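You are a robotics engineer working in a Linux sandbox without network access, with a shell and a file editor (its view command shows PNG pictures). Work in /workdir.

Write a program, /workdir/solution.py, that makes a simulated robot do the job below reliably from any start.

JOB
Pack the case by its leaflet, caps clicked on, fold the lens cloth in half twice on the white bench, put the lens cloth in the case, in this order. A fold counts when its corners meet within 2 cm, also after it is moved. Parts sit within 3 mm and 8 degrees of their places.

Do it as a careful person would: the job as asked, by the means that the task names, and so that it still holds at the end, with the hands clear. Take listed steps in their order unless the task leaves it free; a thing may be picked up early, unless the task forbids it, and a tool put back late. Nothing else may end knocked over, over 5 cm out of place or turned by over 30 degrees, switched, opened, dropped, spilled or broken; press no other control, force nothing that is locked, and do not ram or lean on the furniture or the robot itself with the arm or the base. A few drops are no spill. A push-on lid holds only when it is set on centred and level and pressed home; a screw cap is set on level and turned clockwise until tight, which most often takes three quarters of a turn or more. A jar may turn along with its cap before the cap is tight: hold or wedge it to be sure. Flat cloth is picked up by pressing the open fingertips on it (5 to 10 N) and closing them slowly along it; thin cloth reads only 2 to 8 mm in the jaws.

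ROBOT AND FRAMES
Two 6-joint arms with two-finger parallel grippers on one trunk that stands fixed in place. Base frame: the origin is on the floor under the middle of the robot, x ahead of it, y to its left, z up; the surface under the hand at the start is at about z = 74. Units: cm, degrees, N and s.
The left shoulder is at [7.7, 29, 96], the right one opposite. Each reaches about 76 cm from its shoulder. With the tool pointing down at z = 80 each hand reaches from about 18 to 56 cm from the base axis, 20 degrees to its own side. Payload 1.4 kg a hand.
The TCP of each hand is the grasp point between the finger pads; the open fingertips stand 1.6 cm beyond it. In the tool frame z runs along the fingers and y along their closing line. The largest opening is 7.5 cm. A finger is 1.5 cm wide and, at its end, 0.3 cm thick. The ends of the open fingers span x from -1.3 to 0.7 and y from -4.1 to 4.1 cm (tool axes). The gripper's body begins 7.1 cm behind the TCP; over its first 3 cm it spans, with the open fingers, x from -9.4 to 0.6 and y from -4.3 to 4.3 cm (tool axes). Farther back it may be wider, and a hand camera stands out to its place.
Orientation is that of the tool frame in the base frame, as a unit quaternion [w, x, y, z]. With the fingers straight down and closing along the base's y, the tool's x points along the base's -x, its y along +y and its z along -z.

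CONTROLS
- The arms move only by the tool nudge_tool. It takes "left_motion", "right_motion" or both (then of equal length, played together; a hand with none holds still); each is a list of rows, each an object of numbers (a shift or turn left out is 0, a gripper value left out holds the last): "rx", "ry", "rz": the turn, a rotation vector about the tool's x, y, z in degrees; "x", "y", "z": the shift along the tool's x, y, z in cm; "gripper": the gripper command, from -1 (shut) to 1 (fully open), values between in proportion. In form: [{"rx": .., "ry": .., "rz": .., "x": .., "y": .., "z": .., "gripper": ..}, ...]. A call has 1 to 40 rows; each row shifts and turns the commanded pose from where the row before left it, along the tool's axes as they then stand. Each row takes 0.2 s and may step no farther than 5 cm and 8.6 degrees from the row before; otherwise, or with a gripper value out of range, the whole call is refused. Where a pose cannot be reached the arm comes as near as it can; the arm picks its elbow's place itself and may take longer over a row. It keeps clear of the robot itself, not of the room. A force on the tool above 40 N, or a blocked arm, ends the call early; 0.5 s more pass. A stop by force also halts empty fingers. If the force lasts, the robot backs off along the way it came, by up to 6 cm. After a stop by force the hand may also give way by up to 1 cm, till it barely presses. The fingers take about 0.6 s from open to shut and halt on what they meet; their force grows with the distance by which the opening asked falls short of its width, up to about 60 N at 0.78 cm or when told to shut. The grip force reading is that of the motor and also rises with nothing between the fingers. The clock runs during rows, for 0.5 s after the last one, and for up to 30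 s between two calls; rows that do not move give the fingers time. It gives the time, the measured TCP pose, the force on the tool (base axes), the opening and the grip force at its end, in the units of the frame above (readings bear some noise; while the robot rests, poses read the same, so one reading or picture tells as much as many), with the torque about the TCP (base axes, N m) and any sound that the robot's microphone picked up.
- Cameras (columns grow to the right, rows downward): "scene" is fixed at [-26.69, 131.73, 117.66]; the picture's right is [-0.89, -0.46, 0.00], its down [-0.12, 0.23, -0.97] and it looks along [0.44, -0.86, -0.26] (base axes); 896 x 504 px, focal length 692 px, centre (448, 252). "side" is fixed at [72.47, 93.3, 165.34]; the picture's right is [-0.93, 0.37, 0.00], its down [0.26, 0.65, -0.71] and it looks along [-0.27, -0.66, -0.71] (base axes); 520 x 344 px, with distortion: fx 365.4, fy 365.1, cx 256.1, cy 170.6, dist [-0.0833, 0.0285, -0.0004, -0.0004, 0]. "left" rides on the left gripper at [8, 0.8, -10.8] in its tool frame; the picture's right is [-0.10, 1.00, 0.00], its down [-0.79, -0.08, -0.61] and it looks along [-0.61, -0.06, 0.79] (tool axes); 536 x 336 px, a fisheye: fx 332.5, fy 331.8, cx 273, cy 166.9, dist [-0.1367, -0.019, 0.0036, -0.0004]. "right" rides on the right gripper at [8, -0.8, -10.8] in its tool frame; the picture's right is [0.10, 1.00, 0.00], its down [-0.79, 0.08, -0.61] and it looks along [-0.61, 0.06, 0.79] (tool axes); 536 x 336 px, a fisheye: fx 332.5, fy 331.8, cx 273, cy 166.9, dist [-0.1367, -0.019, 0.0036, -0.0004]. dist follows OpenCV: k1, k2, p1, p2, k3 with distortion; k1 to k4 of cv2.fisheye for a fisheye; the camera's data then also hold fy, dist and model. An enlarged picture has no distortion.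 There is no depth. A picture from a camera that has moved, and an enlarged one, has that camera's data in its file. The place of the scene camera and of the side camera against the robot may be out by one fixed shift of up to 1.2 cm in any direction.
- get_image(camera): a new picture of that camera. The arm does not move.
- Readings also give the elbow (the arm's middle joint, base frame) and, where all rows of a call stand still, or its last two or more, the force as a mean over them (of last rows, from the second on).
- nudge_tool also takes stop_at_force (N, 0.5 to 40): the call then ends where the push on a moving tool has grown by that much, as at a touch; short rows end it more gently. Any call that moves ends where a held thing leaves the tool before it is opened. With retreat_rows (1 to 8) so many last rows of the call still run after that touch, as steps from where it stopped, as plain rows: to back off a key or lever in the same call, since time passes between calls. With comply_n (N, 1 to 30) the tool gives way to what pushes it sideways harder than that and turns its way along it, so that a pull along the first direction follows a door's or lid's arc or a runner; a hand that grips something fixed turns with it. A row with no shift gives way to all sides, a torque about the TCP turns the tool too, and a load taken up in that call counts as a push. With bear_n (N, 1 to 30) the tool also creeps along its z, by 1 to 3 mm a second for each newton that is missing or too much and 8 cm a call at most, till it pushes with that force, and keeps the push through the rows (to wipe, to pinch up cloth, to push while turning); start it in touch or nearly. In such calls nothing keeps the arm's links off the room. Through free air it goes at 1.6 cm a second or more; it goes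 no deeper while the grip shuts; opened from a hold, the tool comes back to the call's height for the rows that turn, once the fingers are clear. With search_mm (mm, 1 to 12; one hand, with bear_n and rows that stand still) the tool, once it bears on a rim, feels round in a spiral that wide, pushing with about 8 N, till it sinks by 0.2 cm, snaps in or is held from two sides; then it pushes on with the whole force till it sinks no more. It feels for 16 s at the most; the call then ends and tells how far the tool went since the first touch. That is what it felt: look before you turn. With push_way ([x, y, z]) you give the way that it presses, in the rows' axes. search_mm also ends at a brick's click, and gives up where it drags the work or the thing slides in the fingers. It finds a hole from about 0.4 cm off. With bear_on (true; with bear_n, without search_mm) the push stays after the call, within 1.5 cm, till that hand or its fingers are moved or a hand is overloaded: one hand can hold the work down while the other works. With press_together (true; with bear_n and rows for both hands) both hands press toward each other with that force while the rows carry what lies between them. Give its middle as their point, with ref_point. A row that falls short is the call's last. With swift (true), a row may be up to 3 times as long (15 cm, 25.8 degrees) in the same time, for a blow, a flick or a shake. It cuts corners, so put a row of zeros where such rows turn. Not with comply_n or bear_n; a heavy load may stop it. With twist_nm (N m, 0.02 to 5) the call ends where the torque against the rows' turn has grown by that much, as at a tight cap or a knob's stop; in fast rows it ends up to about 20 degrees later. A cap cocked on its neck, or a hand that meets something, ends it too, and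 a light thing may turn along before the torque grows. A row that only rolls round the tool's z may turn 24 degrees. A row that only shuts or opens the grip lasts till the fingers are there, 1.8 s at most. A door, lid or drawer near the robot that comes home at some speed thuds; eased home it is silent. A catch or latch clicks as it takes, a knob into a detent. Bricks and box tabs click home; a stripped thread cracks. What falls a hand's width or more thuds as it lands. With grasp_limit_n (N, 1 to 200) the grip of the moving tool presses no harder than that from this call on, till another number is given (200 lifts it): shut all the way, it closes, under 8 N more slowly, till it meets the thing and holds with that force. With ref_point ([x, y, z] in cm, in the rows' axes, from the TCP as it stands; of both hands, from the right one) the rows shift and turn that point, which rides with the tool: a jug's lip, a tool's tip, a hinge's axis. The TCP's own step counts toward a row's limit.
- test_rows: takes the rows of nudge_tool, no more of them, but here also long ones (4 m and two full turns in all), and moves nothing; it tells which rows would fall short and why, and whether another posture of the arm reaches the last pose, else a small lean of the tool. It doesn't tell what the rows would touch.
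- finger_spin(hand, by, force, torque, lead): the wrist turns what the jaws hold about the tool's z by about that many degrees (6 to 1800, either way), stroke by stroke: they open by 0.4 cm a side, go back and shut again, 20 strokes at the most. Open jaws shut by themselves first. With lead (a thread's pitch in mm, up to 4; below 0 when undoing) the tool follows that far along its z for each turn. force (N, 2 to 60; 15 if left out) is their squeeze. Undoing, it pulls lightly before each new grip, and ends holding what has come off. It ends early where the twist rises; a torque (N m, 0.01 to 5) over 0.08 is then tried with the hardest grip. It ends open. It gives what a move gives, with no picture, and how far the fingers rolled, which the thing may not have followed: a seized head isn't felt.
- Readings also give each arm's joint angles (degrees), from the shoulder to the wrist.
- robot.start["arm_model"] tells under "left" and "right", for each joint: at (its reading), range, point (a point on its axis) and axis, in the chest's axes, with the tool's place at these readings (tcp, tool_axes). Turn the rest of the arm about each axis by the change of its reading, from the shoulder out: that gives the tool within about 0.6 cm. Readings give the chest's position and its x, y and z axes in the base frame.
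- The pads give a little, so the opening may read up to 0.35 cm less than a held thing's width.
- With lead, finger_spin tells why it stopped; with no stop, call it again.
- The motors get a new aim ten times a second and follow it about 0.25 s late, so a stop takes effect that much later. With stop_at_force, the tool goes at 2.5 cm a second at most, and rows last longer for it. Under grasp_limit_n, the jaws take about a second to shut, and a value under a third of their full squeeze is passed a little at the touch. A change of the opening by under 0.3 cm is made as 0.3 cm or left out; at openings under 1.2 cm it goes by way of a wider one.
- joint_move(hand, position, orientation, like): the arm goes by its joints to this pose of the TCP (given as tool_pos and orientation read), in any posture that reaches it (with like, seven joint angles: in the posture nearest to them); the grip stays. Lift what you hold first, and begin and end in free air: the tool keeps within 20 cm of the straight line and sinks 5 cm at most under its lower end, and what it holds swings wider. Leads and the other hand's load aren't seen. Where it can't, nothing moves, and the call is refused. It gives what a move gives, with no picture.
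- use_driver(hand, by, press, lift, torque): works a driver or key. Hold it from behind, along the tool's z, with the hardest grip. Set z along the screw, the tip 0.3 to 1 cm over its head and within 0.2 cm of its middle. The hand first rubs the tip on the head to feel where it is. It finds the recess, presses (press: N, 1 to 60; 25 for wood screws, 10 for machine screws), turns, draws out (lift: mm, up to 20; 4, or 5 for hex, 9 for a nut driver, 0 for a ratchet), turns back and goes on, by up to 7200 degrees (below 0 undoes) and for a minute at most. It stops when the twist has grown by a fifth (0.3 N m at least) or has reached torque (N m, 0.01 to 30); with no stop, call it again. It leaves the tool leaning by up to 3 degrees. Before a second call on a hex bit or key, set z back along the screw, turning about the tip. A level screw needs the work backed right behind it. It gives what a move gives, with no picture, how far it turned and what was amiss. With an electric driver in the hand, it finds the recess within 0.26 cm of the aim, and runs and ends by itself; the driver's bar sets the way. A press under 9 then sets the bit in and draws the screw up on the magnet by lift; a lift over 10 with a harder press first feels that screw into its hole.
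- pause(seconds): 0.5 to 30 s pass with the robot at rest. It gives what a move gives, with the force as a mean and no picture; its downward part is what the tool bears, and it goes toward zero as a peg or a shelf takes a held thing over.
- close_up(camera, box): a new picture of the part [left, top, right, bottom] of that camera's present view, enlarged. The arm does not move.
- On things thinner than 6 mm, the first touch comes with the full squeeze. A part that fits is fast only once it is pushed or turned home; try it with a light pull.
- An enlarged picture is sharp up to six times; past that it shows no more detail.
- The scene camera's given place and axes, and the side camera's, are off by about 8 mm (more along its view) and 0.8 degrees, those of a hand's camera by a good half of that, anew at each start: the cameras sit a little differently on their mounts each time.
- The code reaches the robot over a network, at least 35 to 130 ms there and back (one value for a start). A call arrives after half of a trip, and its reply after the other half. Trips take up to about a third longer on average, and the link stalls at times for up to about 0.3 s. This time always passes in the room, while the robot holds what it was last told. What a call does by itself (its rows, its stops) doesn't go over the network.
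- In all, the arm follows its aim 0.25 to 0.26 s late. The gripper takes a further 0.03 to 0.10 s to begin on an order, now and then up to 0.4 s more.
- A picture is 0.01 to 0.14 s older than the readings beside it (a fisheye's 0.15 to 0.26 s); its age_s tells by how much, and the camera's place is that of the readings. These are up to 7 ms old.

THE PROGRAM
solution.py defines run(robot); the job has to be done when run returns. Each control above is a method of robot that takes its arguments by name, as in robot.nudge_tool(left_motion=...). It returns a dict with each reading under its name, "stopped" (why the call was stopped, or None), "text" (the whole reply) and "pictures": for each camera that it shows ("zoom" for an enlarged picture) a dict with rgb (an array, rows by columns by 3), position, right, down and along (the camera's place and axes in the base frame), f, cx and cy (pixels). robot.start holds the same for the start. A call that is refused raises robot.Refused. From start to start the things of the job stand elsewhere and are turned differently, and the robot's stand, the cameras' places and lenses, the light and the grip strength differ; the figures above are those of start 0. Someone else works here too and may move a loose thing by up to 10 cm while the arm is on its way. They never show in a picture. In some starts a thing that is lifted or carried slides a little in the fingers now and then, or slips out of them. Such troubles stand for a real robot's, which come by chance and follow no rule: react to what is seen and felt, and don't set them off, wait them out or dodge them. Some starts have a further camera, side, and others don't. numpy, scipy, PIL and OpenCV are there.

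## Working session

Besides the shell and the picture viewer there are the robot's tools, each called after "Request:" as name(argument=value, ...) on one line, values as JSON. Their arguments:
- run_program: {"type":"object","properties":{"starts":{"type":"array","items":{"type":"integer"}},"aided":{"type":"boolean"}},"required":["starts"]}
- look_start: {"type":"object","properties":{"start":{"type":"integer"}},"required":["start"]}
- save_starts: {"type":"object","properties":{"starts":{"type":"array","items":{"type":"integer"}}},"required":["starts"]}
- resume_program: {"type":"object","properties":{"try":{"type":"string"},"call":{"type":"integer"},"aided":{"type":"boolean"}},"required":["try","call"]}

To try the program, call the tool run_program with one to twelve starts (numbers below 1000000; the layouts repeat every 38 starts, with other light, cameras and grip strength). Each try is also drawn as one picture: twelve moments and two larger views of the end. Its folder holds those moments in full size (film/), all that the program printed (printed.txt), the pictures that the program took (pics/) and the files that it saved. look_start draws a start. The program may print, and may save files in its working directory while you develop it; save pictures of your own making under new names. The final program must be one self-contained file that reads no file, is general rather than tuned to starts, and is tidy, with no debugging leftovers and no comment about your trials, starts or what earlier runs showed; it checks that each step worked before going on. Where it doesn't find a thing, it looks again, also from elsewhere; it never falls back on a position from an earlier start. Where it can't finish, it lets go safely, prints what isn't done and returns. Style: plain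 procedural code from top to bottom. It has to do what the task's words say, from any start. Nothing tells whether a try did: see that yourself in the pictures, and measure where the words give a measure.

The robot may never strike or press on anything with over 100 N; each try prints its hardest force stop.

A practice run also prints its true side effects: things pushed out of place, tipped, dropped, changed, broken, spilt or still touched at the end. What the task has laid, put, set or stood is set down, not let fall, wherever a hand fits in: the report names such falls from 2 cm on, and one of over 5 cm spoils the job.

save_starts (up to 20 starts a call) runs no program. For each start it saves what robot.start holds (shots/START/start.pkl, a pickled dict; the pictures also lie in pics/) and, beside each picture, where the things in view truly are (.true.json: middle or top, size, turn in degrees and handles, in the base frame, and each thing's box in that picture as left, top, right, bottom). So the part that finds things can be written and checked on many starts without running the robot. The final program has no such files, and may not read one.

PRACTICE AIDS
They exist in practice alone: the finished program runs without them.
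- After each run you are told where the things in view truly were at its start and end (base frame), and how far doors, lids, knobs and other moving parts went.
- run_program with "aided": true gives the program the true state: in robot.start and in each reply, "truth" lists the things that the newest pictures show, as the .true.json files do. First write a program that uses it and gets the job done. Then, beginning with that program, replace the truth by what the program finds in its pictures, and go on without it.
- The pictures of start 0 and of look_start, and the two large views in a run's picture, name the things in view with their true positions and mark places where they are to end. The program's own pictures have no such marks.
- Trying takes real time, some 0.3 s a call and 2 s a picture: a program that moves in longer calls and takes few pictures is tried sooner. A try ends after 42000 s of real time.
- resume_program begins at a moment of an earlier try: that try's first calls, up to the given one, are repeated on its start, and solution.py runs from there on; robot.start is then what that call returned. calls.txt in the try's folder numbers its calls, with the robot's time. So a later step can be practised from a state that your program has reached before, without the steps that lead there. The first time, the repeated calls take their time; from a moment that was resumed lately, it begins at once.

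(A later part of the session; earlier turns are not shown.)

```bash
cd /workdir/dev; cat p2.py
```

```text
# ---------------------------------------------------------------- pictures

def make_view(hand, picture, white=None):
    """A hand camera's picture in bench-white units, with its optics and the arm's state."""
    rgb = picture['rgb'].astype(np.float32)
    if white is None:
        top = rgb.max(2)
        pale = (rgb.min(2) > .6 * top) & (top > 40)
        white = np.median(rgb[pale & (top >= np.percentile(top[pale], 60))], 0) if pale.any() else np.full(3, 160.)
    axes = Rotation.from_matrix(np.array([picture['right'], picture['down'], picture['along']]).T).as_matrix()
    view = {'hand': hand, 'image': rgb / np.float32(white), 'white': white, 'q': read_joints(hand),
            'steer': steering(hand, read_joints(hand)), 'opening': opening(hand),
            'given': inv(read_pose(hand)) @ pose(axes, picture['position']),
            'f': np.array([picture['f'], picture.get('fy', picture['f'])]),
            'centre': np.array([picture['cx'], picture['cy']]),
            'dist': picture['dist'] if picture.get('model') == 'fisheye' else None}
    place_view(view)
    return view


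def place_view(view):
    """Sets the view's tool and camera pose by the present calibration."""
    view['tool'] = forward(view['hand'], view['q'] + joint_error(view['hand'], view['steer']))
    view['camera'] = view['tool'] @ W['mount'][view['hand']] @ view['given']


def lens(view, angle):
    if view['dist'] is None:
        return np.tan(np.minimum(angle, 1.45))
    k, t = view['dist'], np.minimum(angle, 1.2)
    t2 = t * t
    return t * (1 + t2 * (k[0] + t2 * (k[1] + t2 * (k[2] + t2 * k[3]))))


def project(view, points):
    v = apply(inv(view['camera']), points)
    r = np.hypot(v[..., 0], v[..., 1]) + 1e-9
    return view['centre'] + view['f'] * v[..., :2] * (lens(view, np.arctan2(r, v[..., 2])) / r)[..., None]


def rays(view, pixels):
    n = (pixels - view['centre']) / view['f']
    table = np.linspace(0, 1.2, 600)
    angle = np.interp(norm(n), lens(view, table), table)[..., None]
    return np.concatenate([unit(n) * np.sin(angle), np.cos(angle)], -1) @ view['camera'][:3, :3].T


def in_picture(view, pixels):
    h, w = view['image'].shape[:2]
    ok = (pixels[..., 0] > 3) & (pixels[..., 0] < w - 4) & (pixels[..., 1] > 3) & (pixels[..., 1] < h - 4)
    return ok if view['dist'] is None else ok & (norm((pixels - view['centre']) / view['f']) < .83)


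def sample(image, pixels):
    """The image's values at an array of pixels of any shape."""
    flat = pixels.reshape(-1, 2).astype(np.float32)
    grid = np.pad(flat, ((0, 1024 - len(flat) % 1024), (0, 0))).reshape(-1, 1024, 2)
    values = cv2.remap(image, grid[..., 0], grid[..., 1], cv2.INTER_LINEAR, borderMode=cv2.BORDER_REPLICATE)
    return values.reshape((-1,) + image.shape[2:])[:len(flat)].reshape(pixels.shape[:-1] + image.shape[2:])


def likeness(seen, colour, spread=.09):
    """How well seen colours match a colour, from 0 to 1, allowing for shade."""
    colour = np.asarray(colour, np.float32)
    shade = np.clip((seen * colour).sum(-1) / (colour * colour).sum(-1), .5, 1.25)[..., None]
    return np.exp(-.5 * ((seen / shade - colour) ** 2).sum(-1) / spread ** 2 / 2)


# ---------------------------------------------------------------- what the cameras should see

def hit_convex(origin, directions, planes):
    """Distance along each ray to a convex body given by its planes (normal, offset)."""
    slope = directions @ planes[:, :3].T
    t = -(planes[:, :3] @ origin + planes[:, 3]) / np.where(abs(slope) < 1e-9, 1e-9, slope)
    enter, leave = np.where(slope < 0, t, 0).max(-1), np.where(slope >= 0, t, np.inf).min(-1)
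    return np.where(enter < leave, enter, np.inf)


def box_planes(low, high):
    return np.c_[np.vstack([np.eye(3), -np.eye(3)]), np.r_[-np.array(high), low]]


def hit_case(origin, directions):
    """Distance to the case and the colour there, for rays in the case's frame."""
    t = hit_convex(origin, directions, box_planes([*-CASE_HALF, 0], [*CASE_HALF, CASE_RIM]))
    rim, divider, top, floor = (origin[:2] + directions[:, :2] * (z - origin[2]) / (directions[:, 2:] - 1e-9)
                                for z in (CASE_RIM, DIVIDER, FOAM_TOP, CASE_FLOOR))
    foam = ((abs(rim) < FOAM_MIDDLE + FOAM_HALF).all(1) & (divider[:, 1] > FOAM_MIDDLE[1] - FOAM_HALF[1])
            & (abs(top - FOAM_MIDDLE) < FOAM_HALF).all(1))
    colour = np.where(foam[:, None], COLOUR['foam'], COLOUR['blue'])
    level = np.where(foam, FOAM_TOP, np.nan)
    for x, y, r in POCKET.values():
        inside = foam & (norm(top - [x, y]) < r)
        colour[inside & (norm(floor - [x, y]) < r)] = COLOUR['blue']
        level[inside] = CASE_FLOOR
    return np.where(np.isnan(level), t, (level - origin[2]) / (directions[:, 2] - 1e-9)), colour


def bands(name):
    """Each band of a round part as the line a * radius + b * height = c, with (a, b) pointing out."""
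    step = unit(np.diff(SHAPE[name], axis=0))
    a, b = step[:, 0], -step[:, 1]
    return a, b, a * SHAPE[name][:-1, 1] + b * SHAPE[name][:-1, 0]


def band_colours(name):
    return np.array([COLOUR[p[2]] for p in PROFILE[name][1:]]) * (.6 + .4 * np.maximum(bands(name)[1], 0))[:, None]


def hit_part(name, origin, directions):
    """Distance to a round part and the colour there, for rays in the part's frame."""
    (a, b, c), shape = bands(name), SHAPE[name]
    A, B, C = (directions[:, :2] ** 2).sum(1)[:, None], directions[:, :2] @ origin[:2, None], origin[:2] @ origin[:2]
    u, v = c - b * origin[2], -b * directions[:, 2:]
    square = a * a * (B * B - A * C) - 2 * B * u * v + A * u * u + C * v * v
    t = (u * v - a * a * B - a * np.sqrt(abs(square))) / (a * a * A - v * v + 1e-15)
    at = np.stack([origin[2] + t * directions[:, 2:], np.sqrt(abs(A * t * t + 2 * B * t + C))], -1) - shape[:-1]
    step = np.diff(shape, axis=0)
    along = (at * step).sum(-1) / (step * step).sum(-1)
    on = (square >= 0) & (t > 0) & (along >= 0) & (along <= 1) & (abs(at[..., 1] * a + at[..., 0] * b) < 1e-3)
    t = np.where(on, t, np.inf)
    return t.min(1), band_colours(name)[t.argmin(1)]


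def hidden_by_hand(view, directions, distance=np.inf):
    """Which rays meet the fingers or the palm, taken a little larger than they are, before the distance."""
    if 'hulls' not in view:
        view['hulls'] = [box_planes([-9.5, -7, -12], [1, 7, -6])]
        for s in (1, -1):
            corners = [[x, s * (view['opening'] / 2 + y), z] for z, xs, ys in
                       ((1.8, (.9, -1), (-.1, .5)), (-7.3, (1, -9.6), (-.1, 2.9))) for x in xs for y in ys]
            view['hulls'].append(ConvexHull(corners).equations)
    origin, local = apply(inv(view['tool']), view['camera'][:3, 3]), directions @ view['tool'][:3, :3]
    return np.min([hit_convex(origin, local, planes) for planes in view['hulls']], 0) < distance


def expect(view, pixels, scene):
    """For each pixel the index of the thing seen (-1 bench, -2 unknown) and its colour."""
    directions, origin = rays(view, pixels), view['camera'][:3, 3]
    nearest, index, colour = np.full(len(pixels), np.inf), np.full(len(pixels), -1), np.ones((len(pixels), 3))
    for i, (name, T) in enumerate(scene.items()):
        o, d = apply(inv(T), origin), directions @ T[:3, :3]
        near = np.flatnonzero(norm(np.cross(d, o - [0, 0, 3])) < (20 if name == 'case' else 6.5))
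        if len(near):
            t, c = hit_case(o, d[near]) if name == 'case' else hit_part(name, o, d[near])
            closer = t < nearest[near]
            nearest[near[closer]], index[near[closer]], colour[near[closer]] = t[closer], i, c[closer]
    index[hidden_by_hand(view, directions, nearest) | ~in_picture(view, pixels)] = -2
    return index, colour


def line_points(a, b, spacing):
    """Points along a line, each with its direction."""
    a, b = np.array(a, float), np.array(b, float)
    n = max(1, round(norm(b - a) / spacing))
    return np.c_[a + np.outer((np.arange(n) + .5) / n, b - a), np.tile(unit(b - a), (n, 1))]


def ring_points(x, y, z, r, spacing):
    t = np.linspace(0, 2 * np.pi, max(8, round(2 * np.pi * r / spacing)), endpoint=False)
    return np.c_[x + r * np.cos(t), y + r * np.sin(t), z + 0 * t, -np.sin(t), np.cos(t), 0 * t]


def model_edges(name, eye):
    """Points and directions of all edges that a thing may show to an eye, in the thing's frame."""
    edges = []
    if name == 'case':
        square = np.array([[1, -1], [1, 1], [-1, 1], [-1, -1]])
        outer, inner = CASE_HALF * square, FOAM_MIDDLE + FOAM_HALF * square
        for corners, heights in ((outer, [CASE_RIM] * 4), (outer, [0] * 4), (inner, [FOAM_TOP] * 4),
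                                 (inner, [DIVIDER] + [CASE_RIM] * 3)):
            edges += [line_points([*corners[i - 1], z], [*corners[i], z], .5) for i, z in enumerate(heights)]
        edges += [ring_points(x, y, z, r, .3) for x, y, r in POCKET.values() for z in (FOAM_TOP, CASE_FLOOR)]
        return np.vstack(edges)
    shape = SHAPE[name]
    edges += [ring_points(0, 0, z, r, .15) for z, r in shape if r > 0]
    for low, high, a, b, c in zip(shape[:-1], shape[1:], *bands(name)):
        if a * norm(eye[:2]) > abs(c - b * eye[2]):
            for s in (1, -1):
                t = np.arctan2(eye[1], eye[0]) + s * np.arccos((c - b * eye[2]) / (a * norm(eye[:2])))
                edges.append(line_points(*([r * np.cos(t), r * np.sin(t), z] for z, r in (low, high)), .15))
    return np.vstack(edges)


# ---------------------------------------------------------------- fitting things to pictures

def measure_edges(view, name, scene, reach):
    """Seeks the thing's visible edges within reach (cm) of where they should be.

    Gives each edge point's miss (cm), how that changes with the thing's pose, and whether an edge was seen.
    """
    T, eye = scene[name], view['camera'][:3, 3]
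    edges = model_edges(name, apply(inv(T), eye))
    pixels = project(view, apply(T, edges[:, :3]))
    across = unit(project(view, apply(T, edges[:, :3] + .01 * edges[:, 3:])) - pixels)[:, ::-1] * [1, -1]
    scale = view['f'][0] / norm(apply(T, edges[:, :3]) - eye)
    probes = pixels + np.array([-2.5, -.15, .15, 2.5])[:, None, None] * across
    index, colour = expect(view, probes.reshape(-1, 2), scene)
    index, colour = index.reshape(4, -1), colour.reshape(4, -1, 3)
    keep = ((index > -2).all(0) & (index[1:3] == list(scene).index(name)).any(0) & (norm(colour[1] - colour[2]) > .1)
            & (norm(colour[0] - colour[1]) < .15) & (norm(colour[2] - colour[3]) < .15))
    if not keep.any():
        return np.zeros(0), np.zeros((0, 6)), np.zeros(0, bool)
    points, pixels, across, scale = edges[keep, :3], pixels[keep], across[keep], scale[keep]
    before, after = colour[1, keep, None], colour[2, keep, None]
    span = np.clip(reach * np.median(scale), 2.5, 60)
    s = np.arange(-span - 2.5, span + 2.6, .5)
    line, along = pixels[:, None] + s[:, None] * across[:, None], across[:, None, ::-1] * [1, -1]
    strip = cv2.GaussianBlur(sum(sample(view['image'], line + k * along) for k in (-1.2, 0, 1.2)) / 3, (5, 1), 1)
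    contrast, slope = after - before, strip[:, 7:-3] - strip[:, 3:-7]
    # Where the two sides differ only by shade or gloss, either may be the brighter one.
    sure = (norm(unit(after) - unit(before)) > .1) | (abs(np.log(norm(after) / norm(before))) > 1)
    rise = np.where(sure, (slope * unit(contrast - .75 * contrast.mean(-1, keepdims=True))).sum(-1), norm(slope))
    merit, s = rise, s[5:-5]
    if span > 5:
        wrong = ((strip[:, :-10] - before) ** 2).sum(-1) + ((strip[:, 10:] - after) ** 2).sum(-1)
        cap = np.where(sure, .4 * norm(contrast), .1)
        merit = (np.minimum(rise, cap) + .05 * rise) * np.exp(-wrong * sure / .4 - .5 * (s / span) ** 2)
    rows, best = np.arange(len(points)), np.clip(merit.argmax(1), 1, len(s) - 2)
    left, peak, right = rise[rows, best - 1], rise[rows, best], rise[rows, best + 1]
    miss = s[best] + .5 * np.clip(.5 * (left - right) / np.minimum(left - 2 * peak + right, -1e-6), -1, 1)
    change = np.stack([((project(view, apply(T @ twist(d), points)) - pixels) * across).sum(1) / .01
                       for d in .01 * np.eye(6)], 1)
    return miss / scale, change / scale[:, None], peak > .025 + .05 * (norm(contrast) * sure)[:, 0]


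def fit(views, name, guess, spread, reaches):
    """Moves a thing from the guess, within the spread of its six coordinates, till its edges match the views.

    Gives the pose, the share and the number of edge points that match, and the weight matrix of the pose.
    """
    scene, prior = {**W['scene'], name: guess}, np.diag(np.array(spread, float) ** -2)
    for reach in reaches:
        miss, change, seen = (np.concatenate(m) for m in zip(*(measure_edges(v, name, scene, reach) for v in views)))
        noise, drift, step = .02 + .12 * reach, between(guess, scene[name]), np.zeros(6)
        for power in (1, 1, 1, 2, 2, 2):
            weight = seen / (1 + ((miss - change @ step) / (2 * noise)) ** 2) ** power / noise ** 2 / 8
            information = change.T @ (change * weight[:, None])
            step = np.linalg.solve(information + prior, change.T @ (weight * miss) - prior @ drift)
        scene[name] = scene[name] @ twist(step)
    matched = (seen & (abs(miss - change @ step) < .1)).sum()
    return scene[name], matched / max(len(miss), 1), matched, information
```

```bash
cd /workdir/dev; cat p3.py
```

```text
# ---------------------------------------------------------------- moving the arms

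SLACK = np.array([.15, .9, .3, .45, .45, .4])       # degrees by which each joint trails its command
SAG = np.array([0, -.15, 0, 0, 0, 0])               # middle of that dead band
STIFFNESS = np.array([1.4, 1.4, 1.4, .175, .175, .175])     # N m per degree


def call(tool_name, **arguments):
    W['reply'] = getattr(W['robot'], tool_name)(**arguments)
    return W['reply']


def path_to(A, B, step=3.0, turn=6.0):
    """Poses along the straight way from A to B, without A."""
    v = between(A, B)
    n = max(1, int(np.ceil(max(norm(v[:3]) / step, norm(v[3:]) / turn))))
    return [A @ twist(v * k / n) for k in range(1, n + 1)]


def send(hand, angles, widths=None):
    """Commands one row for each set of joint angles; tells whether they all ran."""
    rows, last = [], W['command'][hand]
    for i, q in enumerate(angles):
        for T in path_to(last, forward(hand, q), 4.9, 8.4):
            row = dict(zip(('x', 'y', 'z', 'rx', 'ry', 'rz'), map(float, between(last, T))))
            if widths is not None:
                row['gripper'] = float(np.clip(2 * widths[i] / FULL_OPEN - 1, -1, 1))
            rows.append((row, T))
            last = T
    for i in range(0, len(rows), 40):
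        reply = call('nudge_tool', **{hand + '_motion': [row for row, _ in rows[i:i + 40]]},
                     grasp_limit_n=W['squeeze'][hand])
        W['heard'] += reply['text'].lower()
        W['command'][hand] = read_pose(hand) if reply['stopped'] else rows[i:i + 40][-1][1]
        if reply['stopped']:
            return False
    return True


def motor_angles(hand, T):
    """What the joints read when the tool really is at the pose."""
    q = real = joints_for(hand, T)
    if not np.isfinite(real).all():
        raise Trouble('a pose is out of reach')
    for _ in range(4):
        q = np.clip(real - joint_error(hand, steering(hand, q)), LIMITS[:, 0] + [1, 1, 15, 1, 1, 1], LIMITS[:, 1] - 1)
    return q


def anchor(hand, T):
    """Goes to a pose by the joints, after which the commanded pose is known exactly."""
    command = forward(hand, motor_angles(hand, T))
    call('joint_move', hand=hand, position=command[:3, 3].tolist(),
         orientation=np.roll(Rotation.from_matrix(command[:3, :3]).as_quat(), 1).tolist())
    W['command'][hand] = command


def follow(hand, poses, width=None):
    """Runs along the poses, each joint's command leading by its dead band."""
    q = np.array([read_joints(hand)] + [motor_angles(hand, T) for T in poses])
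    lead = SAG + SLACK * np.tanh(np.diff(q, axis=0) / .05)
    return send(hand, q[1:] + lead, None if width is None else [width] * len(poses))


def glide(hand, T, step=3.0, width=None):
    return follow(hand, path_to(tool_now(hand), T, step, 2.5 * step), width)


def set_fingers(hand, widths):
    """Runs the fingers through the widths while the arm's command stays."""
    return send(hand, [joints_for(hand, W['command'][hand])] * len(widths), widths)


def miss_of(hand, goal, grip):
    """Shift and turn (base axes) still needed to bring the frame grip, which rides on the tool, to the goal."""
    now = tool_now(hand) @ grip
    v = between(now, goal)
    return np.r_[now[:3, :3] @ v[:3], now[:3, :3] @ v[3:]]


def settle(hand, goal, grip=np.eye(4), within=(.1, .1, .2, 1.5, 1.5, 3), tries=8):
    """Brings the frame grip to the goal although the joints stick and slip, by moving few of them at a time."""
    extra = np.zeros(6)
    for _ in range(tries):
        miss = miss_of(hand, goal, grip) / within
        if max(norm(miss[:2]), *abs(miss[2:])) < 1:
            return True
        q = read_joints(hand)
        now = tool_now(hand)
        J = jacobian(hand, joints_for(hand, now), shift(*(now @ grip)[:3, 3])) / np.array(within)[:, None]
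        options = []
        for subset in range(1, 64):
            moving = np.array([subset >> i & 1 for i in range(6)], bool)
            K = J * moving
            step = np.linalg.solve(K.T @ K + .05 * np.eye(6), K.T @ miss)
            step = np.sign(step) * np.maximum(abs(step), np.minimum(SLACK, .3))
            options.append((((miss - K @ step) ** 2).sum() + ((K * np.minimum(SLACK, .3) / 2) ** 2).sum(), step))
        step = min(options, key=lambda option: option[0])[1]
        if not send(hand, [q + step + SAG + np.sign(step) * (SLACK + extra)]):
            return False
        stuck = (step != 0) & ((read_joints(hand) - q) * np.sign(step) < .12)
        extra = np.where(stuck, np.minimum(extra + .15, .6), 0)
    return False


# ---------------------------------------------------------------- keeping clear

def hand_points(width):
    """Points on the outside of the fingers, the palm, the wrist and the camera, in the tool frame."""
    points = []
    for z in (1.6, 1, .3, -.5, -1.5, -2.8, -4.2, -5.6, -7.1):
        front, thick = -.9 + .98 * (z - 1.6), .35 + .22 * (1.6 - z)
        points += [(x, s * (width / 2 + y), z) for x in np.linspace(front, .7, 2 + int((.7 - front) / 1.3))
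                   for y in (0, thick) for s in (1, -1)]
    points += [(x, y, z) for x in np.linspace(-9.4, .7, 6) for y in np.linspace(-4.5, 4.5, 7) for z in (-7.1, -10.1)]
    points += [(-4.4 + r * np.cos(t), r * np.sin(t), z) for r, z in ((3.2, -13), (4.5, -16), (4.5, -20), (4.5, -24))
               for t in np.arange(12) * np.pi / 6]
    points += [(x, y, z) for x in (2.5, 4.5, 6.5, 8.3, 10.2) for y in (-2.3, -.8, .8, 2.3) for z in (-10.2, -13)]
    return np.array(points)


def part_points(name):
    return np.vstack([ring_points(0, 0, z, r, 1)[:, :3] for z, r in SHAPE[name] if r > 0])


def obstacles(points, skip=()):
    """For each of the blocks and discs that the scene is made of: how far beside it the points lie, and its top."""
    def beside(xy, middle, half):
        return np.maximum(abs(xy[..., 0] - middle[0]) - half[0], abs(xy[..., 1] - middle[1]) - half[1])

    yield beside(points, (0, 0), (14, 45)), 91.0                        # the robot's own beam
    for name, T in W['scene'].items():
        if name == 'case':
            local = apply(inv(T), points)
            edge = beside(local, (0, 0), CASE_HALF)
            yield edge, BENCH + FOAM_TOP
            yield abs(edge + .18) - .18, BENCH + CASE_RIM
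            yield beside(local, (0, 3.08), (CASE_HALF[0], .18)), BENCH + DIVIDER
            for front, top in ((13, 4), (14.5, 8), (16, 13), (18, 28)):     # the leaflet leans back behind the case
                yield beside(local, (front + 20, 3), (20, 28)), BENCH + top
        elif name not in skip:
            outline = np.vstack([SHAPE[name], (SHAPE[name][1:] + SHAPE[name][:-1]) / 2])
            if T[2, 2] > .95:
                distance = norm(points[..., :2] - T[:2, 3])
                for z, r in outline:
                    if ((outline >= (z, r)).all(1)).sum() == 1:
                        yield distance - r, T[2, 3] + z
            else:
                for z, r in outline:
                    middle = apply(T, [0, 0, z])
                    yield norm(points[..., :2] - middle[:2]) - r, middle[2] + r * norm(T[:2, 2])


def floor_under(points, margin, skip=()):
    """The height of the highest thing within the margin of each point, seen from above."""
    height = np.full(points.shape[:-1], BENCH)
    for distance, top in obstacles(points, skip):
        height[(distance < margin) & (height < top)] = top
    return height


def crowding(clouds, skip=()):
    """For each cloud of points a cost that grows as it nears things; about 1 where it all but touches one."""
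    cost = np.exp((BENCH - clouds[..., 2].min(-1)) / .3)
    for distance, top in obstacles(clouds, skip):
        cost += np.exp(np.minimum(-np.maximum(distance, clouds[..., 2] - top).min(-1) / .3, 9))
    return cost


def placed_points(poses, points):
    return np.einsum('nij,kj->nki', poses[:, :3, :3], points) + poses[:, None, :3, 3]


def heading(T):
    """Yaw and pitch of a tool pose."""
    yaw = np.degrees(np.arctan2(-T[0, 1], T[1, 1]))
    along = rot([0, 0, -yaw]) @ T[:3, 2]
    return np.array([yaw, np.degrees(np.arctan2(along[0], -along[2]))])


def route(hand, A, B, width, load=None):
    """Poses from A to B that pass over everything between, or None. load is a held part's name and grip."""
    points = hand_points(width)
    if load:
        points = np.vstack([points, apply(load[1], part_points(load[0]))])
    qa, qb = joints_for(hand, A), joints_for(hand, B)
    if not np.isfinite(qb - qa).all():
        return None
    t = np.linspace(0, 1, 2 + int(max(norm(B[:2, 3] - A[:2, 3]) / 1.2, norm(qb - qa) / 4)))
    by_joints = np.array([forward(hand, qa + k * (qb - qa)) for k in t])
    straight = by_joints.copy()
    straight[:, :3, 3] = A[:3, 3] + np.outer(t, B[:3, 3] - A[:3, 3])
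    bow = np.outer(np.sin(np.pi * t), unit(np.cross(B[:3, 3] - A[:3, 3], [0, 0, 1])))
    apart = np.maximum(abs(np.arange(len(t))[:, None] - np.arange(len(t))) - 1, 0)
    for margin in (1.5, .9, .4):
        for poses, aside in ((straight, 0), (by_joints, 0), (straight, 4), (straight, -4), (straight, 9), (straight, -9)):
            poses = poses.copy()
            poses[:, :3, 3] += aside * bow
            cloud = placed_points(poses, points)
            lift = np.maximum(floor_under(cloud, margin, load[:1] if load else ()) + margin - cloud[..., 2], 0).max(1)
            poses[:, 2, 3] += (lift - apart).max(1)
            if joint_room(hand, poses).min() > -4:
                return path_to(A, poses[0], 2) + list(poses[2:-1:2]) + [poses[-1]] + path_to(poses[-1], B, 1.5)
    return None


def travel(hand, T, width=None, load=None):
    poses = route(hand, tool_now(hand), T, max(opening(hand), width or 0), load)
    if poses is None:
        raise Trouble('there is no free way for the %s hand' % hand)
    if not follow(hand, poses, width):
        raise Trouble('the %s hand met something on its way' % hand)


def park(hand):
    travel(hand, tool([24, 46 * SIDE[hand], 100], 35 * SIDE[hand], 0))
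```

```bash
cd /workdir/dev; cat p4.py
```

```text
# ---------------------------------------------------------------- finding things

FINGERTIPS = np.array([[.6, 3.98, 1.5], [.6, -3.98, 1.5]])
ON_BENCH = np.array([1.5, 1.5, .001, .001, .001, .001])     # how far the six coordinates of a standing part may be off
ANY_CASE = np.array([5, 5, 2, 5, 5, 8])
SAME_CASE = np.array([.2, .2, .15, .35, .35, .35])


def look(hand):
    view = make_view(hand, W['robot'].get_image(camera=hand)['pictures'][hand])
    W['last view'][hand] = view
    return view


def close_look(view, middle, radius):
    """An enlarged picture of a ball around the middle, taken from where the view was taken."""
    h, w = view['image'].shape[:2]
    half = min(view['f'][0] * radius / norm(middle - view['camera'][:3, 3]), h / 2 - 1)
    u, v = np.clip(project(view, middle), half, [w - half, h - half])
    box = [int(u - half), int(v - half), int(u + half), int(v + half)]
    return make_view(view['hand'], W['robot'].close_up(camera=view['hand'], box=box)['pictures']['zoom'], view['white'])


def usable(view, pixels):
    """Which pixels show the room rather than the hand."""
    if 'free' not in view:
        h, w = view['image'].shape[:2]
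        grid = np.mgrid[1:h + 2:3, 1:w + 2:3][::-1].transpose(1, 2, 0).astype(float)
        view['free'] = ~hidden_by_hand(view, rays(view, grid))
    cell = np.clip(pixels // 3, 0, np.array(view['free'].shape[::-1]) - 1).astype(int)
    return in_picture(view, pixels) & view['free'][cell[..., 1], cell[..., 0]]


def grid_points(xs, ys, z=BENCH):
    x, y = np.meshgrid(xs, ys, indexing='ij')
    return np.stack([x.ravel(), y.ravel(), np.full(x.size, z)], 1)


def search_case(view):
    """The place and turn at which the bay, the foam and the bench around them match best."""
    bay = grid_points(np.linspace(-8, 8, 4), np.linspace(-14, 1, 4), CASE_FLOOR)
    foam = grid_points([-8.7, -3.1, 3.1, 8.5], [4.3, 9.6, 15], FOAM_TOP)
    around = np.array([[x, y, 0] for x in (-12, 0, 12) for y in (-19, -7, 7, 19) if x or abs(y) > 9])
    colours = np.array([COLOUR['blue']] * len(bay) + [COLOUR['foam']] * len(foam) + [(1, 1, 1)] * len(around))
    places, best = grid_points(np.arange(32, 82, 1.2), np.arange(-55, 35, 1.2)), []
    for yaw in range(-30, 31, 10):
        pixels = project(view, places[:, None] + np.vstack([bay, foam, around]) @ rot([0, 0, yaw]).T)
        score = ((likeness(sample(view['image'], pixels), colours) - .4) * usable(view, pixels)).sum(1)
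        best.append((score.max() - abs(yaw) / 20, pose(rot([0, 0, yaw]), places[score.argmax()])))
    return max(best, key=lambda entry: entry[0])[1]


def see_case(view):
    """The case as this view shows it, with the weight matrix of that pose; None if it is not seen well."""
    for attempt in range(2):
        if attempt or 'case' in W['scene']:
            guess = search_case(view) if attempt else W['scene']['case']
            T, share, count, information = fit([view], 'case', guess, ANY_CASE, (3, 3, 2, 1, .5, .3, .15, .15))
            if share > .55 and count > 90:
                return T, information
    return None


def align(view):
    """Takes out what is left of the arm's error in this view, by the case's edges."""
    T, share, count, _ = fit([view], 'case', W['scene']['case'], SAME_CASE, (.8, .4, .2, .15))
    if share > .5 and count > 40:
        correction = W['scene']['case'] @ inv(T)
        view['tool'], view['camera'] = correction @ view['tool'], correction @ view['camera']


def see_fingertips(views):
    """Pixels of the two open fingertips: the ends of what stays dark in all of a hand's views."""
    bright = cv2.GaussianBlur(np.max([np.minimum(v['image'].max(2), .8) for v in views], 0), (0, 0), .6)
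    dark = cv2.resize(bright, None, fx=4, fy=4, interpolation=cv2.INTER_CUBIC) < .55
    labels = cv2.connectedComponents(dark.astype(np.uint8))[1]
    tips = []
    for tip in FINGERTIPS:
        u, v = (4 * project(views[0], apply(views[0]['tool'], tip + [0, tip[1] / 5, -3.5]))).astype(int)
        left = max(u - 200, 0)
        near = labels[v - 40:v + 40, left:u + 200]
        rows, columns = np.nonzero(labels[:, left:u + 200] == np.bincount(near[near > 0], minlength=1).argmax())
        tips.append([(left + columns[rows < rows.min() + 6].mean() + .5) / 4 - .5, rows.min() / 4 - .5])
    return np.array(tips)


def calibrate(sightings, tips):
    """Finds the joints' errors, the cameras' mounts and the case's place that best explain the sightings."""
    prior = np.r_[np.tile([.5, .8, 1, 4, 2.5, 2.5, 2, 1.2, .8, .6, .4, .6, .4, .4, .4], 2), 50, 50, 30]
    roots = [np.linalg.cholesky(np.linalg.inv(np.linalg.inv(information + 1e-6 * np.eye(6))
                                              + np.diag([.08] * 3 + [.2] * 3) ** 2)).T for _, _, information in sightings]
    first, home = W['scene']['case'], joints_for('left', tool([32, 13, 96]))

    def misfits(x):
        groups = []
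        for hand, part in zip(SIDE, x[:30].reshape(2, 15)):
            W['offset'][hand], W['drift'][hand], W['mount'][hand] = part[:6], part[6:9], twist(part[9:])
            near_home = forward(hand, home + part[:6])[:3, 3] + part[6:9] - forward(hand, home)[:3, 3]
            groups.append(np.r_[near_home / .6, 0, 0, 0])
        W['scene']['case'] = first @ twist(np.r_[x[30:32], 0, 0, 0, x[32]])
        for (view, seen, _), root in zip(sightings, roots):
            place_view(view)
            groups.append(root @ between(seen, inv(view['camera']) @ W['scene']['case']))
        for view, pixels in tips:
            place_view(view)
            groups.append(np.r_[(project(view, apply(view['tool'], FINGERTIPS)) - pixels).ravel() / 1.5, 0, 0])
        return np.array(groups)

    x = np.zeros(33)
    for turn in range(7 if tips else 3):
        r = misfits(x)
        J = np.stack([(misfits(x + d) - r) / .01 for d in .01 * np.eye(33)], -1).reshape(-1, 33)
        weight = np.repeat(1 / (1 + (turn > 1) * (r * r).sum(1) / 25), 6)
        x = x - np.linalg.solve(J.T @ (J * weight[:, None]) + np.diag(prior ** -2), J.T @ (weight * r.ravel()) + x / prior ** 2)
    return norm(misfits(x))


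def part_score(view, name, places):
    """How much the view looks like the part standing at each place, and how much of it is in sight there."""
    shape, (a, b, _), colours = SHAPE[name], bands(name), band_colours(name)
    eye = view['camera'][:3, 3] - places - [0, 0, shape[:, 0].max() / 2]
    toward, (up, out) = unit(eye * [1, 1, 0]), (unit(eye)[:, 2:], norm(unit(eye)[:, :2])[:, None])
    aside = toward[:, [1, 0, 2]] * [-1, 1, 1]

    def spots(z, r, angle):
        return (places[:, None] + (r * np.cos(angle))[..., None] * toward[:, None]
                + (r * np.sin(angle))[..., None] * aside[:, None] + z[..., None] * [0, 0, 1])

    z, r = (shape[1:] + shape[:-1]).T / 2
    area = norm(np.diff(shape, axis=0)) * r
    band = np.repeat(np.flatnonzero((area > .06 * area.sum()) & (a > -.5)), 3)
    angle = np.resize([-1, 0, 1], len(band)) * np.where(a[band] > .5, .8, 2.1)
    pixels = project(view, spots(z[band], r[band], angle))
    weight = area[band] * np.maximum(a[band] * np.cos(angle) * out + b[band] * up, 0) * np.where(a[band] > .5, 1, 1.8)
    free = weight * usable(view, pixels)
    inside = (likeness(sample(view['image'], pixels), colours[band]) * free).sum(1) / (free.sum(1) + 1e-6)

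    angle = np.arange(12) * np.pi / 6 + np.pi / 12
    rise, wide = -np.cos(angle) * out, np.hypot(np.cos(angle) * up, np.sin(angle))
    outer = (rise[..., None] * shape[:, 0] + wide[..., None] * shape[:, 1]).argmax(-1)
    rim = spots(shape[outer, 0], shape[outer, 1], np.arctan2(np.sin(angle), np.cos(angle) * up))
    normal = spots(rise, wide, np.arctan2(np.sin(angle), np.cos(angle) * up)) - places[:, None]
    pixels = project(view, rim + np.array([-.3, .3])[:, None, None, None] * normal)
    step = np.minimum(norm(np.diff(sample(view['image'], pixels), axis=0)[0]) / .25, 1)
    seen = usable(view, pixels).all(0)
    outline = (step * seen).sum(1) / (seen.sum(1) + 1e-6)
    return inside * outline, free.sum(1) / weight.sum(1) * seen.mean(1) * np.minimum(1, 35 / norm(eye)) ** 2


def combined_score(views, name, places):
    total, sight = np.zeros(len(places)), np.zeros(len(places))
    for view in views:
        near = usable(view, project(view, places + [0, 0, 1.5])) & (norm(places - view['camera'][:3, 3]) < 55)
        if near.any():
            score, share = part_score(view, name, places[near])
            total[near] += score * share
            sight[near] += share
    return total / (sight + .1)


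def bench_places(middle=None, radius=None):
    """Places where a loose part could stand: around the case, or within a radius of a point."""
    case = W['scene']['case']
    places = apply(case, grid_points(np.arange(-32, 13, .4), np.arange(-40, 45, .4), 0))
    free = (abs(apply(inv(case), places)[:, :2]) > CASE_HALF + 1).any(1) & (places[:, 0] > 14)
    return places[free if middle is None else free & (norm(places[:, :2] - middle[:2]) < radius)]


def find_parts(views, names, places):
    """Puts those of the parts into the scene that the views show standing at one of the places."""
    for name in names:
        W['scene'].pop(name, None)
    scores = {name: combined_score(views, name, places) for name in names}
    while scores and len(places):
        for other, T in W['scene'].items():
            for name in scores if other in SHAPE else ():
                scores[name][norm(places[:, :2] - T[:2, 3]) < SHAPE[other][0, 1] + SHAPE[name][0, 1] - .3] = 0
        name = max(scores, key=lambda n: scores[n].max())
        score = scores.pop(name)
        if score.max() > .3:
            W['scene'][name] = fit(views, name, shift(*places[score.argmax()]), ON_BENCH, (.5, .3, .15))[0]


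def best_view(hands, targets, need):
    """The hand and pose that show most of what is still needed at the target points, and what they show of each."""
    best, middle = (0, None, None, None), np.average(targets, axis=0, weights=need + 1e-6)
    spots = [np.r_[middle[:2] + (x, y), z] for x in (-20, -10, 0, 10) for y in range(-30, 31, 10) for z in (92, 100)]
    poses = np.array([tool(p, yaw, pitch) for p in spots for yaw in range(-90, 91, 30) for pitch in (-35, -20, -5, 10)])
    for hand in hands:
        view = W['open view'][hand]
        fine = poses[(joint_room(hand, poses) > 4) & (poses[:, 1, 3] * SIDE[hand] > -22)]
        cloud = placed_points(fine, hand_points(FULL_OPEN)[::3])
        fine = fine[(cloud[..., 2] > floor_under(cloud, 3) + 3).all(1)]
        if len(fine):
            local = np.einsum('nji,nkj->nki', fine[:, :3, :3], targets - fine[:, None, :3, 3])
            sight = (fine @ inv(view['tool']) @ view['camera'])[:, None, :3, 3] - targets
            worth = (usable(view, project(view, apply(view['tool'], local))) * np.minimum(1, 33 / norm(sight)) ** 2
                     * np.minimum(1, unit(sight)[..., 2] / .75) ** 2)
            i = (worth @ need).argmax()
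            best = max(best, (worth[i] @ need, hand, fine[i], worth[i]), key=lambda entry: entry[0])
    if best[1] is None:
        raise Trouble('no hand can look at the place')
    return best[1:]


def use(hand):
    """Gets the other hand out of the way."""
    if W['active'] not in (None, hand):
        park(W['active'])
    W['active'] = hand


def survey():
    """Looks over the bench, calibrates both arms on the case and finds the parts."""
    sightings, views = [], []

    def sight(hand, T):
        travel(hand, T, FULL_OPEN)
        view = W['open view'][hand] = look(hand)
        views.append(view)
        seen = see_case(view)
        if seen:
            W['scene'].setdefault('case', pose(rot([0, 0, np.degrees(seen[0][1, 0])]), [*seen[0][:2, 3], BENCH]))
            sightings.append((view, inv(view['camera']) @ seen[0], seen[1]))
            calibrate(sightings, [])
        return seen

    for hand in SIDE:
        anchor(hand, tool([28, 20 * SIDE[hand], 101]))
    park('left')
    for hand in ('right', 'left'):
        use(hand)
        s = SIDE[hand]
        for y, yaw in ((-22, 0), (-5, 30), (-38, -10)):
            if 'case' not in W['scene']:
                sight(hand, tool([31, y, 97], yaw, 3))
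        if 'case' not in W['scene']:
            raise Trouble('the case is not in sight')
        case = W['scene']['case']
        for x, y, yaw, pitch in (((-18, -8, 15, 12), (-11, 9, 45, 20), (-10, 9, -20, 20), (-15, 6, 20, 33)) if s < 0 else
                                 ((-20, 22, -30, 12), (-12, 15, -70, 20), (-12, 15, -5, 20), (-15, 15, -30, 33))):
            for T in (case @ tool([x - back, y, 14.5], yaw, pitch) for back in (0, 4, 8)):
                if joint_room(hand, T) > 3 and route(hand, tool_now(hand), T, FULL_OPEN):
                    sight(hand, T)
                    break
        targets = apply(case, grid_points(np.arange(-31, 9, 3), np.arange(-40, 41, 4), 2))
        targets = targets[(abs(apply(inv(case), targets)[:, :2]) > CASE_HALF).any(1)]
        need = np.where(s * (targets[:, 1] - case[1, 3]) > -10, 1.0, .2)
        for _ in range(3):
            _, T, worth = best_view([hand], targets, need)
            sight(hand, T)
            need = need * (1 - .8 * worth)
    calibrate(sightings, [(W['open view'][h], see_fingertips([v for v in views if v['hand'] == h])) for h in SIDE])
    for view in views:
        place_view(view)
        align(view)
    find_parts(views, list(SHAPE), bench_places())
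    return views
```

```bash
cd /workdir/dev; cat p5.py p6.py; cat dbg.py x4.py x5.py
```

```text
# ---------------------------------------------------------------- packing

ORDER = ('loupe', 'tin', 'blower', 'brush', 'cleaner', 'swab tube', 'tin cap', 'swab cap', 'cleaner cap')
# For each cap: the part it closes, the height of its seat on that part and the height of the neck's top.
CAP = {'tin cap': ('tin', 2.4, 3.2), 'swab cap': ('swab tube', 5.9, 6.8), 'cleaner cap': ('cleaner', 6.0, 7.0)}
# For each part: the radius where it is held, heights of the fingertips over its foot, and the squeeze (N).
HOLD = {'loupe': (1.8, (2.1,), 20), 'tin': (2.3, (1.55,), 20), 'blower': (2.25, (2.3, 3.0), 8),
        'brush': (1.1, (2.4, 3.2), 15), 'cleaner': (1.68, (3.0, 4.3), 20), 'swab tube': (1.28, (3.2, 4.5), 12),
        'tin cap': (2.4, (.25,), 12), 'swab cap': (1.39, (.3,), 12), 'cleaner cap': (1.44, (.6, 1.3), 12)}
PITCHES = (-10, 0, 10, 20, 28, 35, 41, 46, 50, 54)
YAWS = np.arange(-130, 131, 10)


def height_of(name):
    return SHAPE[name][:, 0].max()


def goal_of(name):
    """Where a part belongs."""
    if name in CAP:
        return W['scene'][CAP[name][0]] @ shift(z=CAP[name][1])
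    return W['scene']['case'] @ shift(*POCKET[name][:2], CASE_FLOOR)


def hold_of(name, tip, pitch):
    """The tool's pose in the frame of a part that it holds with its fingertips at this height."""
    s, c = np.sin(np.radians(pitch)), np.cos(np.radians(pitch))
    return tool([-(.9 if name in CAP or name == 'tin' else .5) * s, 0, tip + 1.6 * c + .75 * abs(s)], 0, pitch)


def hold_costs(hand, name, hold, places, spare):
    """For each place the cost of the best yaw at which the hand can hold the part there, and that yaw."""
    poses = np.array([shift(*p) for p in places])[:, None] @ np.array([twist([0, 0, 0, 0, 0, y]) @ hold for y in YAWS])
    room = np.minimum(joint_room(hand, poses), joint_room(hand, shift(z=4) @ poses) + 2)
    cost = np.where(room > 0, .6 * np.exp(-room / 3) + .001 * abs(joints_for(hand, poses)[..., 5]), np.inf)
    fine = np.isfinite(cost)
    if fine.any():
        cost[fine] += crowding(placed_points(poses[fine], hand_points(2 * HOLD[name][0] + spare)), [name])
    return cost.min(1), YAWS[cost.argmin(1)]


def plan_move(name, goal):
    """The hand, its hold, the yaws at both ends and the place to go to: the goal, or a stop on the way to it."""
    holds = [(hand, hold_of(name, tip, pitch), .05 * (hand != W['active']) + (pitch - 12) ** 2 / 5000)
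             for hand in SIDE for tip in HOLD[name][1] for pitch in PITCHES]
    start, extra = W['scene'][name][:3, 3], np.array([h[2] for h in holds])

    def costs(places, spare):
        return np.array([hold_costs(hand, name, hold, places, spare) for hand, hold, _ in holds]).transpose(1, 0, 2)

    (leave, leave_yaw), (arrive, arrive_yaw) = costs([start], 1.6)[..., 0], costs([goal[:3, 3]], .7)[..., 0]
    i = (leave + arrive + extra).argmin()
    excess = leave[i] + arrive[i] - leave.min() - arrive.min() if np.isfinite(leave[i] + arrive[i]) else np.inf
    if excess > .6:
        stops = apply(W['scene']['case'], grid_points(np.arange(-26, 7, 4), np.arange(-30, 27, 4), 0))
        stops = stops[(floor_under(stops, 5.5, [name]) == BENCH) & (norm(stops - start) > 2) & ~on_cloth(stops, 3)]
        pause, pause_yaw = costs(stops, 1.6)
        first, second = pause + (leave + extra)[:, None], pause + (arrive + extra)[:, None]
        k = (first.min(0) + second.min(0)).argmin()
        j, last = first[:, k].argmin(), second[:, k].argmin()
        if max(leave[j], pause[j, k]) + max(arrive[last], pause[last, k]) + .3 < leave[i] + arrive[i]:
            return holds[j][0], holds[j][1], leave_yaw[j], pause_yaw[j, k], shift(*stops[k])
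    if not leave[i] + arrive[i] < 8:
        raise Trouble('no hand can bring the %s to its place' % name)
    W['dbg'] = leave[i], arrive[i], excess
    return holds[i][0], holds[i][1], leave_yaw[i], arrive_yaw[i], goal


def on_cloth(points, margin):
    return np.zeros(len(points), bool)


def upright(T, yaw):
    return pose(rot([0, 0, yaw]), T[:3, 3])


def see_part(views, name, guess, spread, reaches=(1, .6, .3, .15, .15)):
    """The part's pose in the views, or None if they do not show it near the guess."""
    T, share, count, _ = fit(views, name, guess, spread, reaches)
    return T if share > .45 and count > 15 else None


def look_at(hand, name):
    """A picture and a close look at a part."""
    view = look(hand)
    return [view, close_look(view, apply(W['scene'][name], [0, 0, height_of(name) / 2 - .5]), height_of(name) / 2 + 3)]


def find_again(names):
    """Seeks parts that are not where they were: first near there, then all over the bench."""
    middle = W['scene'][names[0]][:3, 3] if names[0] in W['scene'] else None
    views = []
    for places in ([bench_places(middle, 13)] if middle is not None else []) + [bench_places()]:
        targets = places[::37] + [0, 0, 2]
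        need = np.ones(len(targets))
        for _ in range(3 if len(places) < 5000 else 6):
            hand, T, worth = best_view(SIDE, targets, need)
            use(hand)
            travel(hand, T, FULL_OPEN)
            views.append(look(hand))
            align(views[-1])
            need = need * (1 - .8 * worth)
            find_parts(views, names, places)
            if all(name in W['scene'] for name in names):
                return
    raise Trouble('the %s is not to be found' % ' and the '.join(n for n in names if n not in W['scene']))


def holds(hand, name):
    return -.9 < opening(hand) - 2 * HOLD[name][0] < .7


def pick(hand, name, hold, yaw):
    """Takes a standing part. Gives its pose in the tool frame, or None if it was not where it had been."""
    width, planned = 2 * HOLD[name][0] + 2, W['scene'][name]
    back = np.clip((height_of(name) + 2.8 - hold[2, 3]) / -hold[2, 2], 4, 9)
    above = upright(planned, yaw) @ hold @ shift(z=-back)
    cloud = apply(above, hand_points(width))
    travel(hand, shift(z=max(0, (floor_under(cloud, 1.2) + 1.2 - cloud[:, 2]).max())) @ above, width)
    for rise, spread in ((1.0, .8), (0, .3)):
        seen = see_part(look_at(hand, name), name, W['scene'][name], [spread, spread, .15, .001, .001, .001])
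        if seen is None or norm(seen[:3, 3] - planned[:3, 3]) > 1.5:
            return None
        W['scene'][name] = seen
        T = shift(z=rise) @ upright(seen, yaw) @ hold
        if rise:
            travel(hand, T)
        else:
            glide(hand, T, .5)
        settle(hand, T, within=(.3, .3, .3, 3, 3, 5) if rise else (.12, .12, .12, 1.2, 1.2, 5))
    grip = inv(tool_now(hand)) @ upright(seen, yaw)
    grip[1, 3] = 0
    W['squeeze'][hand] = HOLD[name][2]
    set_fingers(hand, [0, 0])
    return grip


def see_held(hand, name, grip, goal_from):
    """The held part's pose in the tool frame and its goal, both as the hand's camera sees them now."""
    W['scene'][name] = tool_now(hand) @ grip
    views, scene = look_at(hand, name), dict(W['scene'])
    held = see_part(views, name, W['scene'][name], [.4, .2, .4, 1, 6, .001])
    if held is None:
        raise Trouble('the %s is not seen in the fingers' % name)
    W['scene'][name] = scene[name] = held
    case, share, _, _ = fit(views, 'case', scene['case'], SAME_CASE, (.8, .4, .2, .15))
    if share > .4:
        W['scene'] = {n: T if n == name else case @ inv(scene['case']) @ T for n, T in scene.items()}
    if name in CAP:
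        base = CAP[name][0]
        seen = see_part(views, base, W['scene'][base], [.08, .08, .05, 1.5, 1.5, .001], (.4, .2, .15))
        W['scene'][base] = W['scene'][base] if seen is None else seen
    goal, W['scene'] = goal_from(name), scene
    return inv(views[0]['tool']) @ held, goal


def rise_over(hand, grip, goal):
    return (tool_now(hand) @ grip)[2, 3] - goal[2, 3]


def press(hand, grip, force):
    """Pushes the frame grip straight down with the force: each joint leads by its share of the load."""
    now = tool_now(hand)
    lever = np.degrees(jacobian(hand, joints_for(hand, now), shift(*(now @ grip)[:3, 3]))[2]) / 100
    lead = -force * lever / STIFFNESS
    start, end = joints_for(hand, W['command'][hand]), read_joints(hand) + SAG + lead + SLACK * np.tanh(lead)
    return send(hand, [start + (end - start) * k for k in (.34, .67, 1, 1)])


def insert(hand, name, grip, yaw):
    """Sets the held part into its pocket or onto its neck. Gives the grip and the goal as last seen."""
    entry = CAP[name][2] - CAP[name][1] if name in CAP else FOAM_TOP - CASE_FLOOR
    over = height_of(CAP[name][0]) - CAP[name][1] if name in CAP else entry
    travel(hand, shift(z=over + 1.2) @ upright(goal_of(name), yaw) @ inv(grip), load=(name, grip))
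    for attempt in range(6):
        for rise in (entry + .45, entry + .3):
            grip, goal = see_held(hand, name, grip, goal_of)
            goal = upright(goal, yaw)
            if rise_over(hand, grip, goal) > rise + .5:
                settle(hand, shift(z=over + .7) @ goal, grip, (.2, .2, .5, 2, 2, 6), 3)
                glide(hand, shift(z=rise) @ goal @ inv(grip), .5)
            settle(hand, shift(z=rise) @ goal, grip, (.07, .07, .2, 1.5, 1.5, 6))
        glide(hand, shift(z=-.3) @ goal @ inv(grip), .3)
        if name in CAP or rise_over(hand, grip, goal) < entry - .6:
            return grip, goal
        glide(hand, shift(z=entry + .6) @ goal @ inv(grip), .5)
    raise Trouble('the %s does not go in' % name)


def click_on(hand, name, grip, goal):
    """Presses a held cap harder and harder till it clicks."""
    W['heard'] = ''
    for force in range(4, 33, 4):
        press(hand, grip, force)
        if 'click' in W['heard']:
            break
    press(hand, grip, 0)
    return 'click' in W['heard']


def let_go(hand, name):
    """Opens the fingers a little and lifts them off the part."""
    set_fingers(hand, [2 * HOLD[name][0] + .9] * 2)
    W['squeeze'][hand] = 200
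    T = tool_now(hand)
    glide(hand, shift(z=W['scene'][name][2, 3] + height_of(name) + 2.5 - T[2, 3]) @ T @ shift(z=-1), 1)


def set_down(hand, name, grip, place):
    """Stands the held part on the bench."""
    travel(hand, shift(z=1.2) @ place @ inv(grip), load=(name, grip))
    grip, _ = see_held(hand, name, grip, lambda _: place)
    settle(hand, shift(z=.6) @ place, grip, (.5, .5, .3, 1.2, 1.2, 8))
    glide(hand, shift(z=-.3) @ place @ inv(grip), .3)
    W['scene'][name] = shift(*(tool_now(hand) @ grip)[:2, 3], BENCH)
    let_go(hand, name)


def pack(name):
    for attempt in range(6):
        goal = goal_of(name)
        hand, hold, yaw, end_yaw, end = plan_move(name, goal)
        use(hand)
        grip = pick(hand, name, hold, yaw)
        if grip is None:
            find_again([name])
            continue
        if not holds(hand, name):
            raise Trouble('missed')
        if end is not goal:
            set_down(hand, name, grip, upright(end, end_yaw))
            continue
        grip, goal = insert(hand, name, grip, end_yaw)
        if name in CAP:
            click_on(hand, name, grip, goal)
        W['scene'][name] = goal_of(name)
        let_go(hand, name)
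        look_at(hand, name)
        return


import pickle,os,time,traceback,inspect,sys
np.set_printoptions(precision=2,suppress=True,linewidth=180)
LOG=open('log.txt','w');VIEWS=[];CALLS=[]
def log(*a): print(*a,file=LOG,flush=True)
def begin(robot):
    W.update({'robot':robot,'reply':robot.start,'scene':{},'offset':{h:np.zeros(6) for h in SIDE},'drift':{h:np.zeros(3) for h in SIDE},'mount':{h:np.eye(4) for h in SIDE},'command':{},'squeeze':{h:200 for h in SIDE},'heard':'','last view':{},'open view':{},'active':None})
def pack_view(v):
    v={k:a for k,a in v.items() if k not in('free','hulls')};v['image']=cv2.imencode('.png',(v['image']*v['white']).round().astype(np.uint8))[1];return v
def who(k=2): return sys._getframe(k).f_code.co_name
_make_view=make_view
def make_view(*a):
    v=_make_view(*a);v['id']=len(VIEWS);v['scene']=dict(W['scene']);v['n']=len(CALLS);VIEWS.append(pack_view(v));CALLS.append(None);return v
_call=call
def call(tool_name,**a):
    r=_call(tool_name,**a);CALLS.append({k:v for k,v in r.items() if k not in('pictures','truth')})
    extra=[l for l in r['text'].split('\n') if l.strip() and not l.startswith(('left_','right_','chest','time_s','left joints allow','right joints allow'))]
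    if r['stopped'] or extra: log('   !',len(CALLS),r['stopped'],' '.join(extra)[:200])
    return r
_send=send
def send(hand,*a,**k):
    ok=_send(hand,*a,**k);CALLS[-1]['cmd']=(hand,joints_for(hand,W['command'][hand]),who());return ok
_fit=fit
def fit(views,name,guess,spread,reaches):
    r=_fit(views,name,guess,spread,reaches)
    if who() not in('see_case','align','find_parts'): log(f'   fit v{views[0].get("id")} {name} {r[1]:.2f} {r[2]}',between(guess,r[0]),who(3 if who()=='see_part' else 2))
    return r
_settle=settle
def settle(hand,goal,grip=np.eye(4),*a,**k):
    n=len(CALLS);ok=_settle(hand,goal,grip,*a,**k);log('   settle',ok,len(CALLS)-n,miss_of(hand,goal,grip));return ok
_plan_move=plan_move
def plan_move(name,goal):
    r=_plan_move(name,goal);log(len(CALLS),W['reply']['time_s'],'PLAN',name,r[0],'pitch',heading(r[1])[1].round(),'z',r[1][2,3].round(1),r[2],r[3],'' if r[4] is goal else r[4][:3,3]);return r
_rise_over=rise_over
def rise_over(hand,*a):
    r=_rise_over(hand,*a);log('   rise',round(r,2),'w',opening(hand),W['reply'][hand+'_gripper_force']);return r
def dump():
    pickle.dump((VIEWS,{k:W[k] for k in W if k in('scene','offset','mount','drift','cloth','edge')},CALLS),open('d.pkl','wb'))
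_press=press
def press(hand,grip,force):
    A=tool_now(hand)@grip;ok=_press(hand,grip,force);B=tool_now(hand)@grip;d=between(A,B)
    log('   press',force,A[:3,:3]@d[:3],A[:3,:3]@d[3:],'F',np.array(W['reply'][hand+'_wrist_force']),np.array(W['reply'][hand+'_moment']));return ok
def run(robot):
    begin(robot)
    try:
        survey()
        for name in ORDER: pack(name)
        park(W['active'])
    except Exception: log(traceback.format_exc());print('FAILED',traceback.format_exc()[-150:])
    dump()
def run(robot):
    begin(robot)
    try:
        survey()
        for name in ORDER:
          for pitch in (5,38):
            opts=[]
            for hand in SIDE:
                hold=hold_of(name,HOLD[name][1][-1],pitch);c,y=hold_costs(hand,name,hold,[W['scene'][name][:3,3]],2);opts.append((c[0]+.05*(hand!=W['active']),hand,y[0]))
            c,hand,yaw=min(opts)
            if c>.8: continue
            use(hand);log('DATA',name,hand,pitch,len(VIEWS))
            grip=pick(hand,name,hold,yaw)
            if grip is None: continue
            T=tool_now(hand);look_at(hand,name);glide(hand,shift(z=1.5)@T,.5);W['scene'][name]=tool_now(hand)@grip;look_at(hand,name);log('   width',opening(hand))
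            glide(hand,shift(z=-.2)@T,.5);W['scene'][name]=shift(*(tool_now(hand)@grip)[:2,3],BENCH);let_go(hand,name)
        park(W['active'])
    except Exception: log(traceback.format_exc());print('FAILED',traceback.format_exc()[-150:])
    dump()
```

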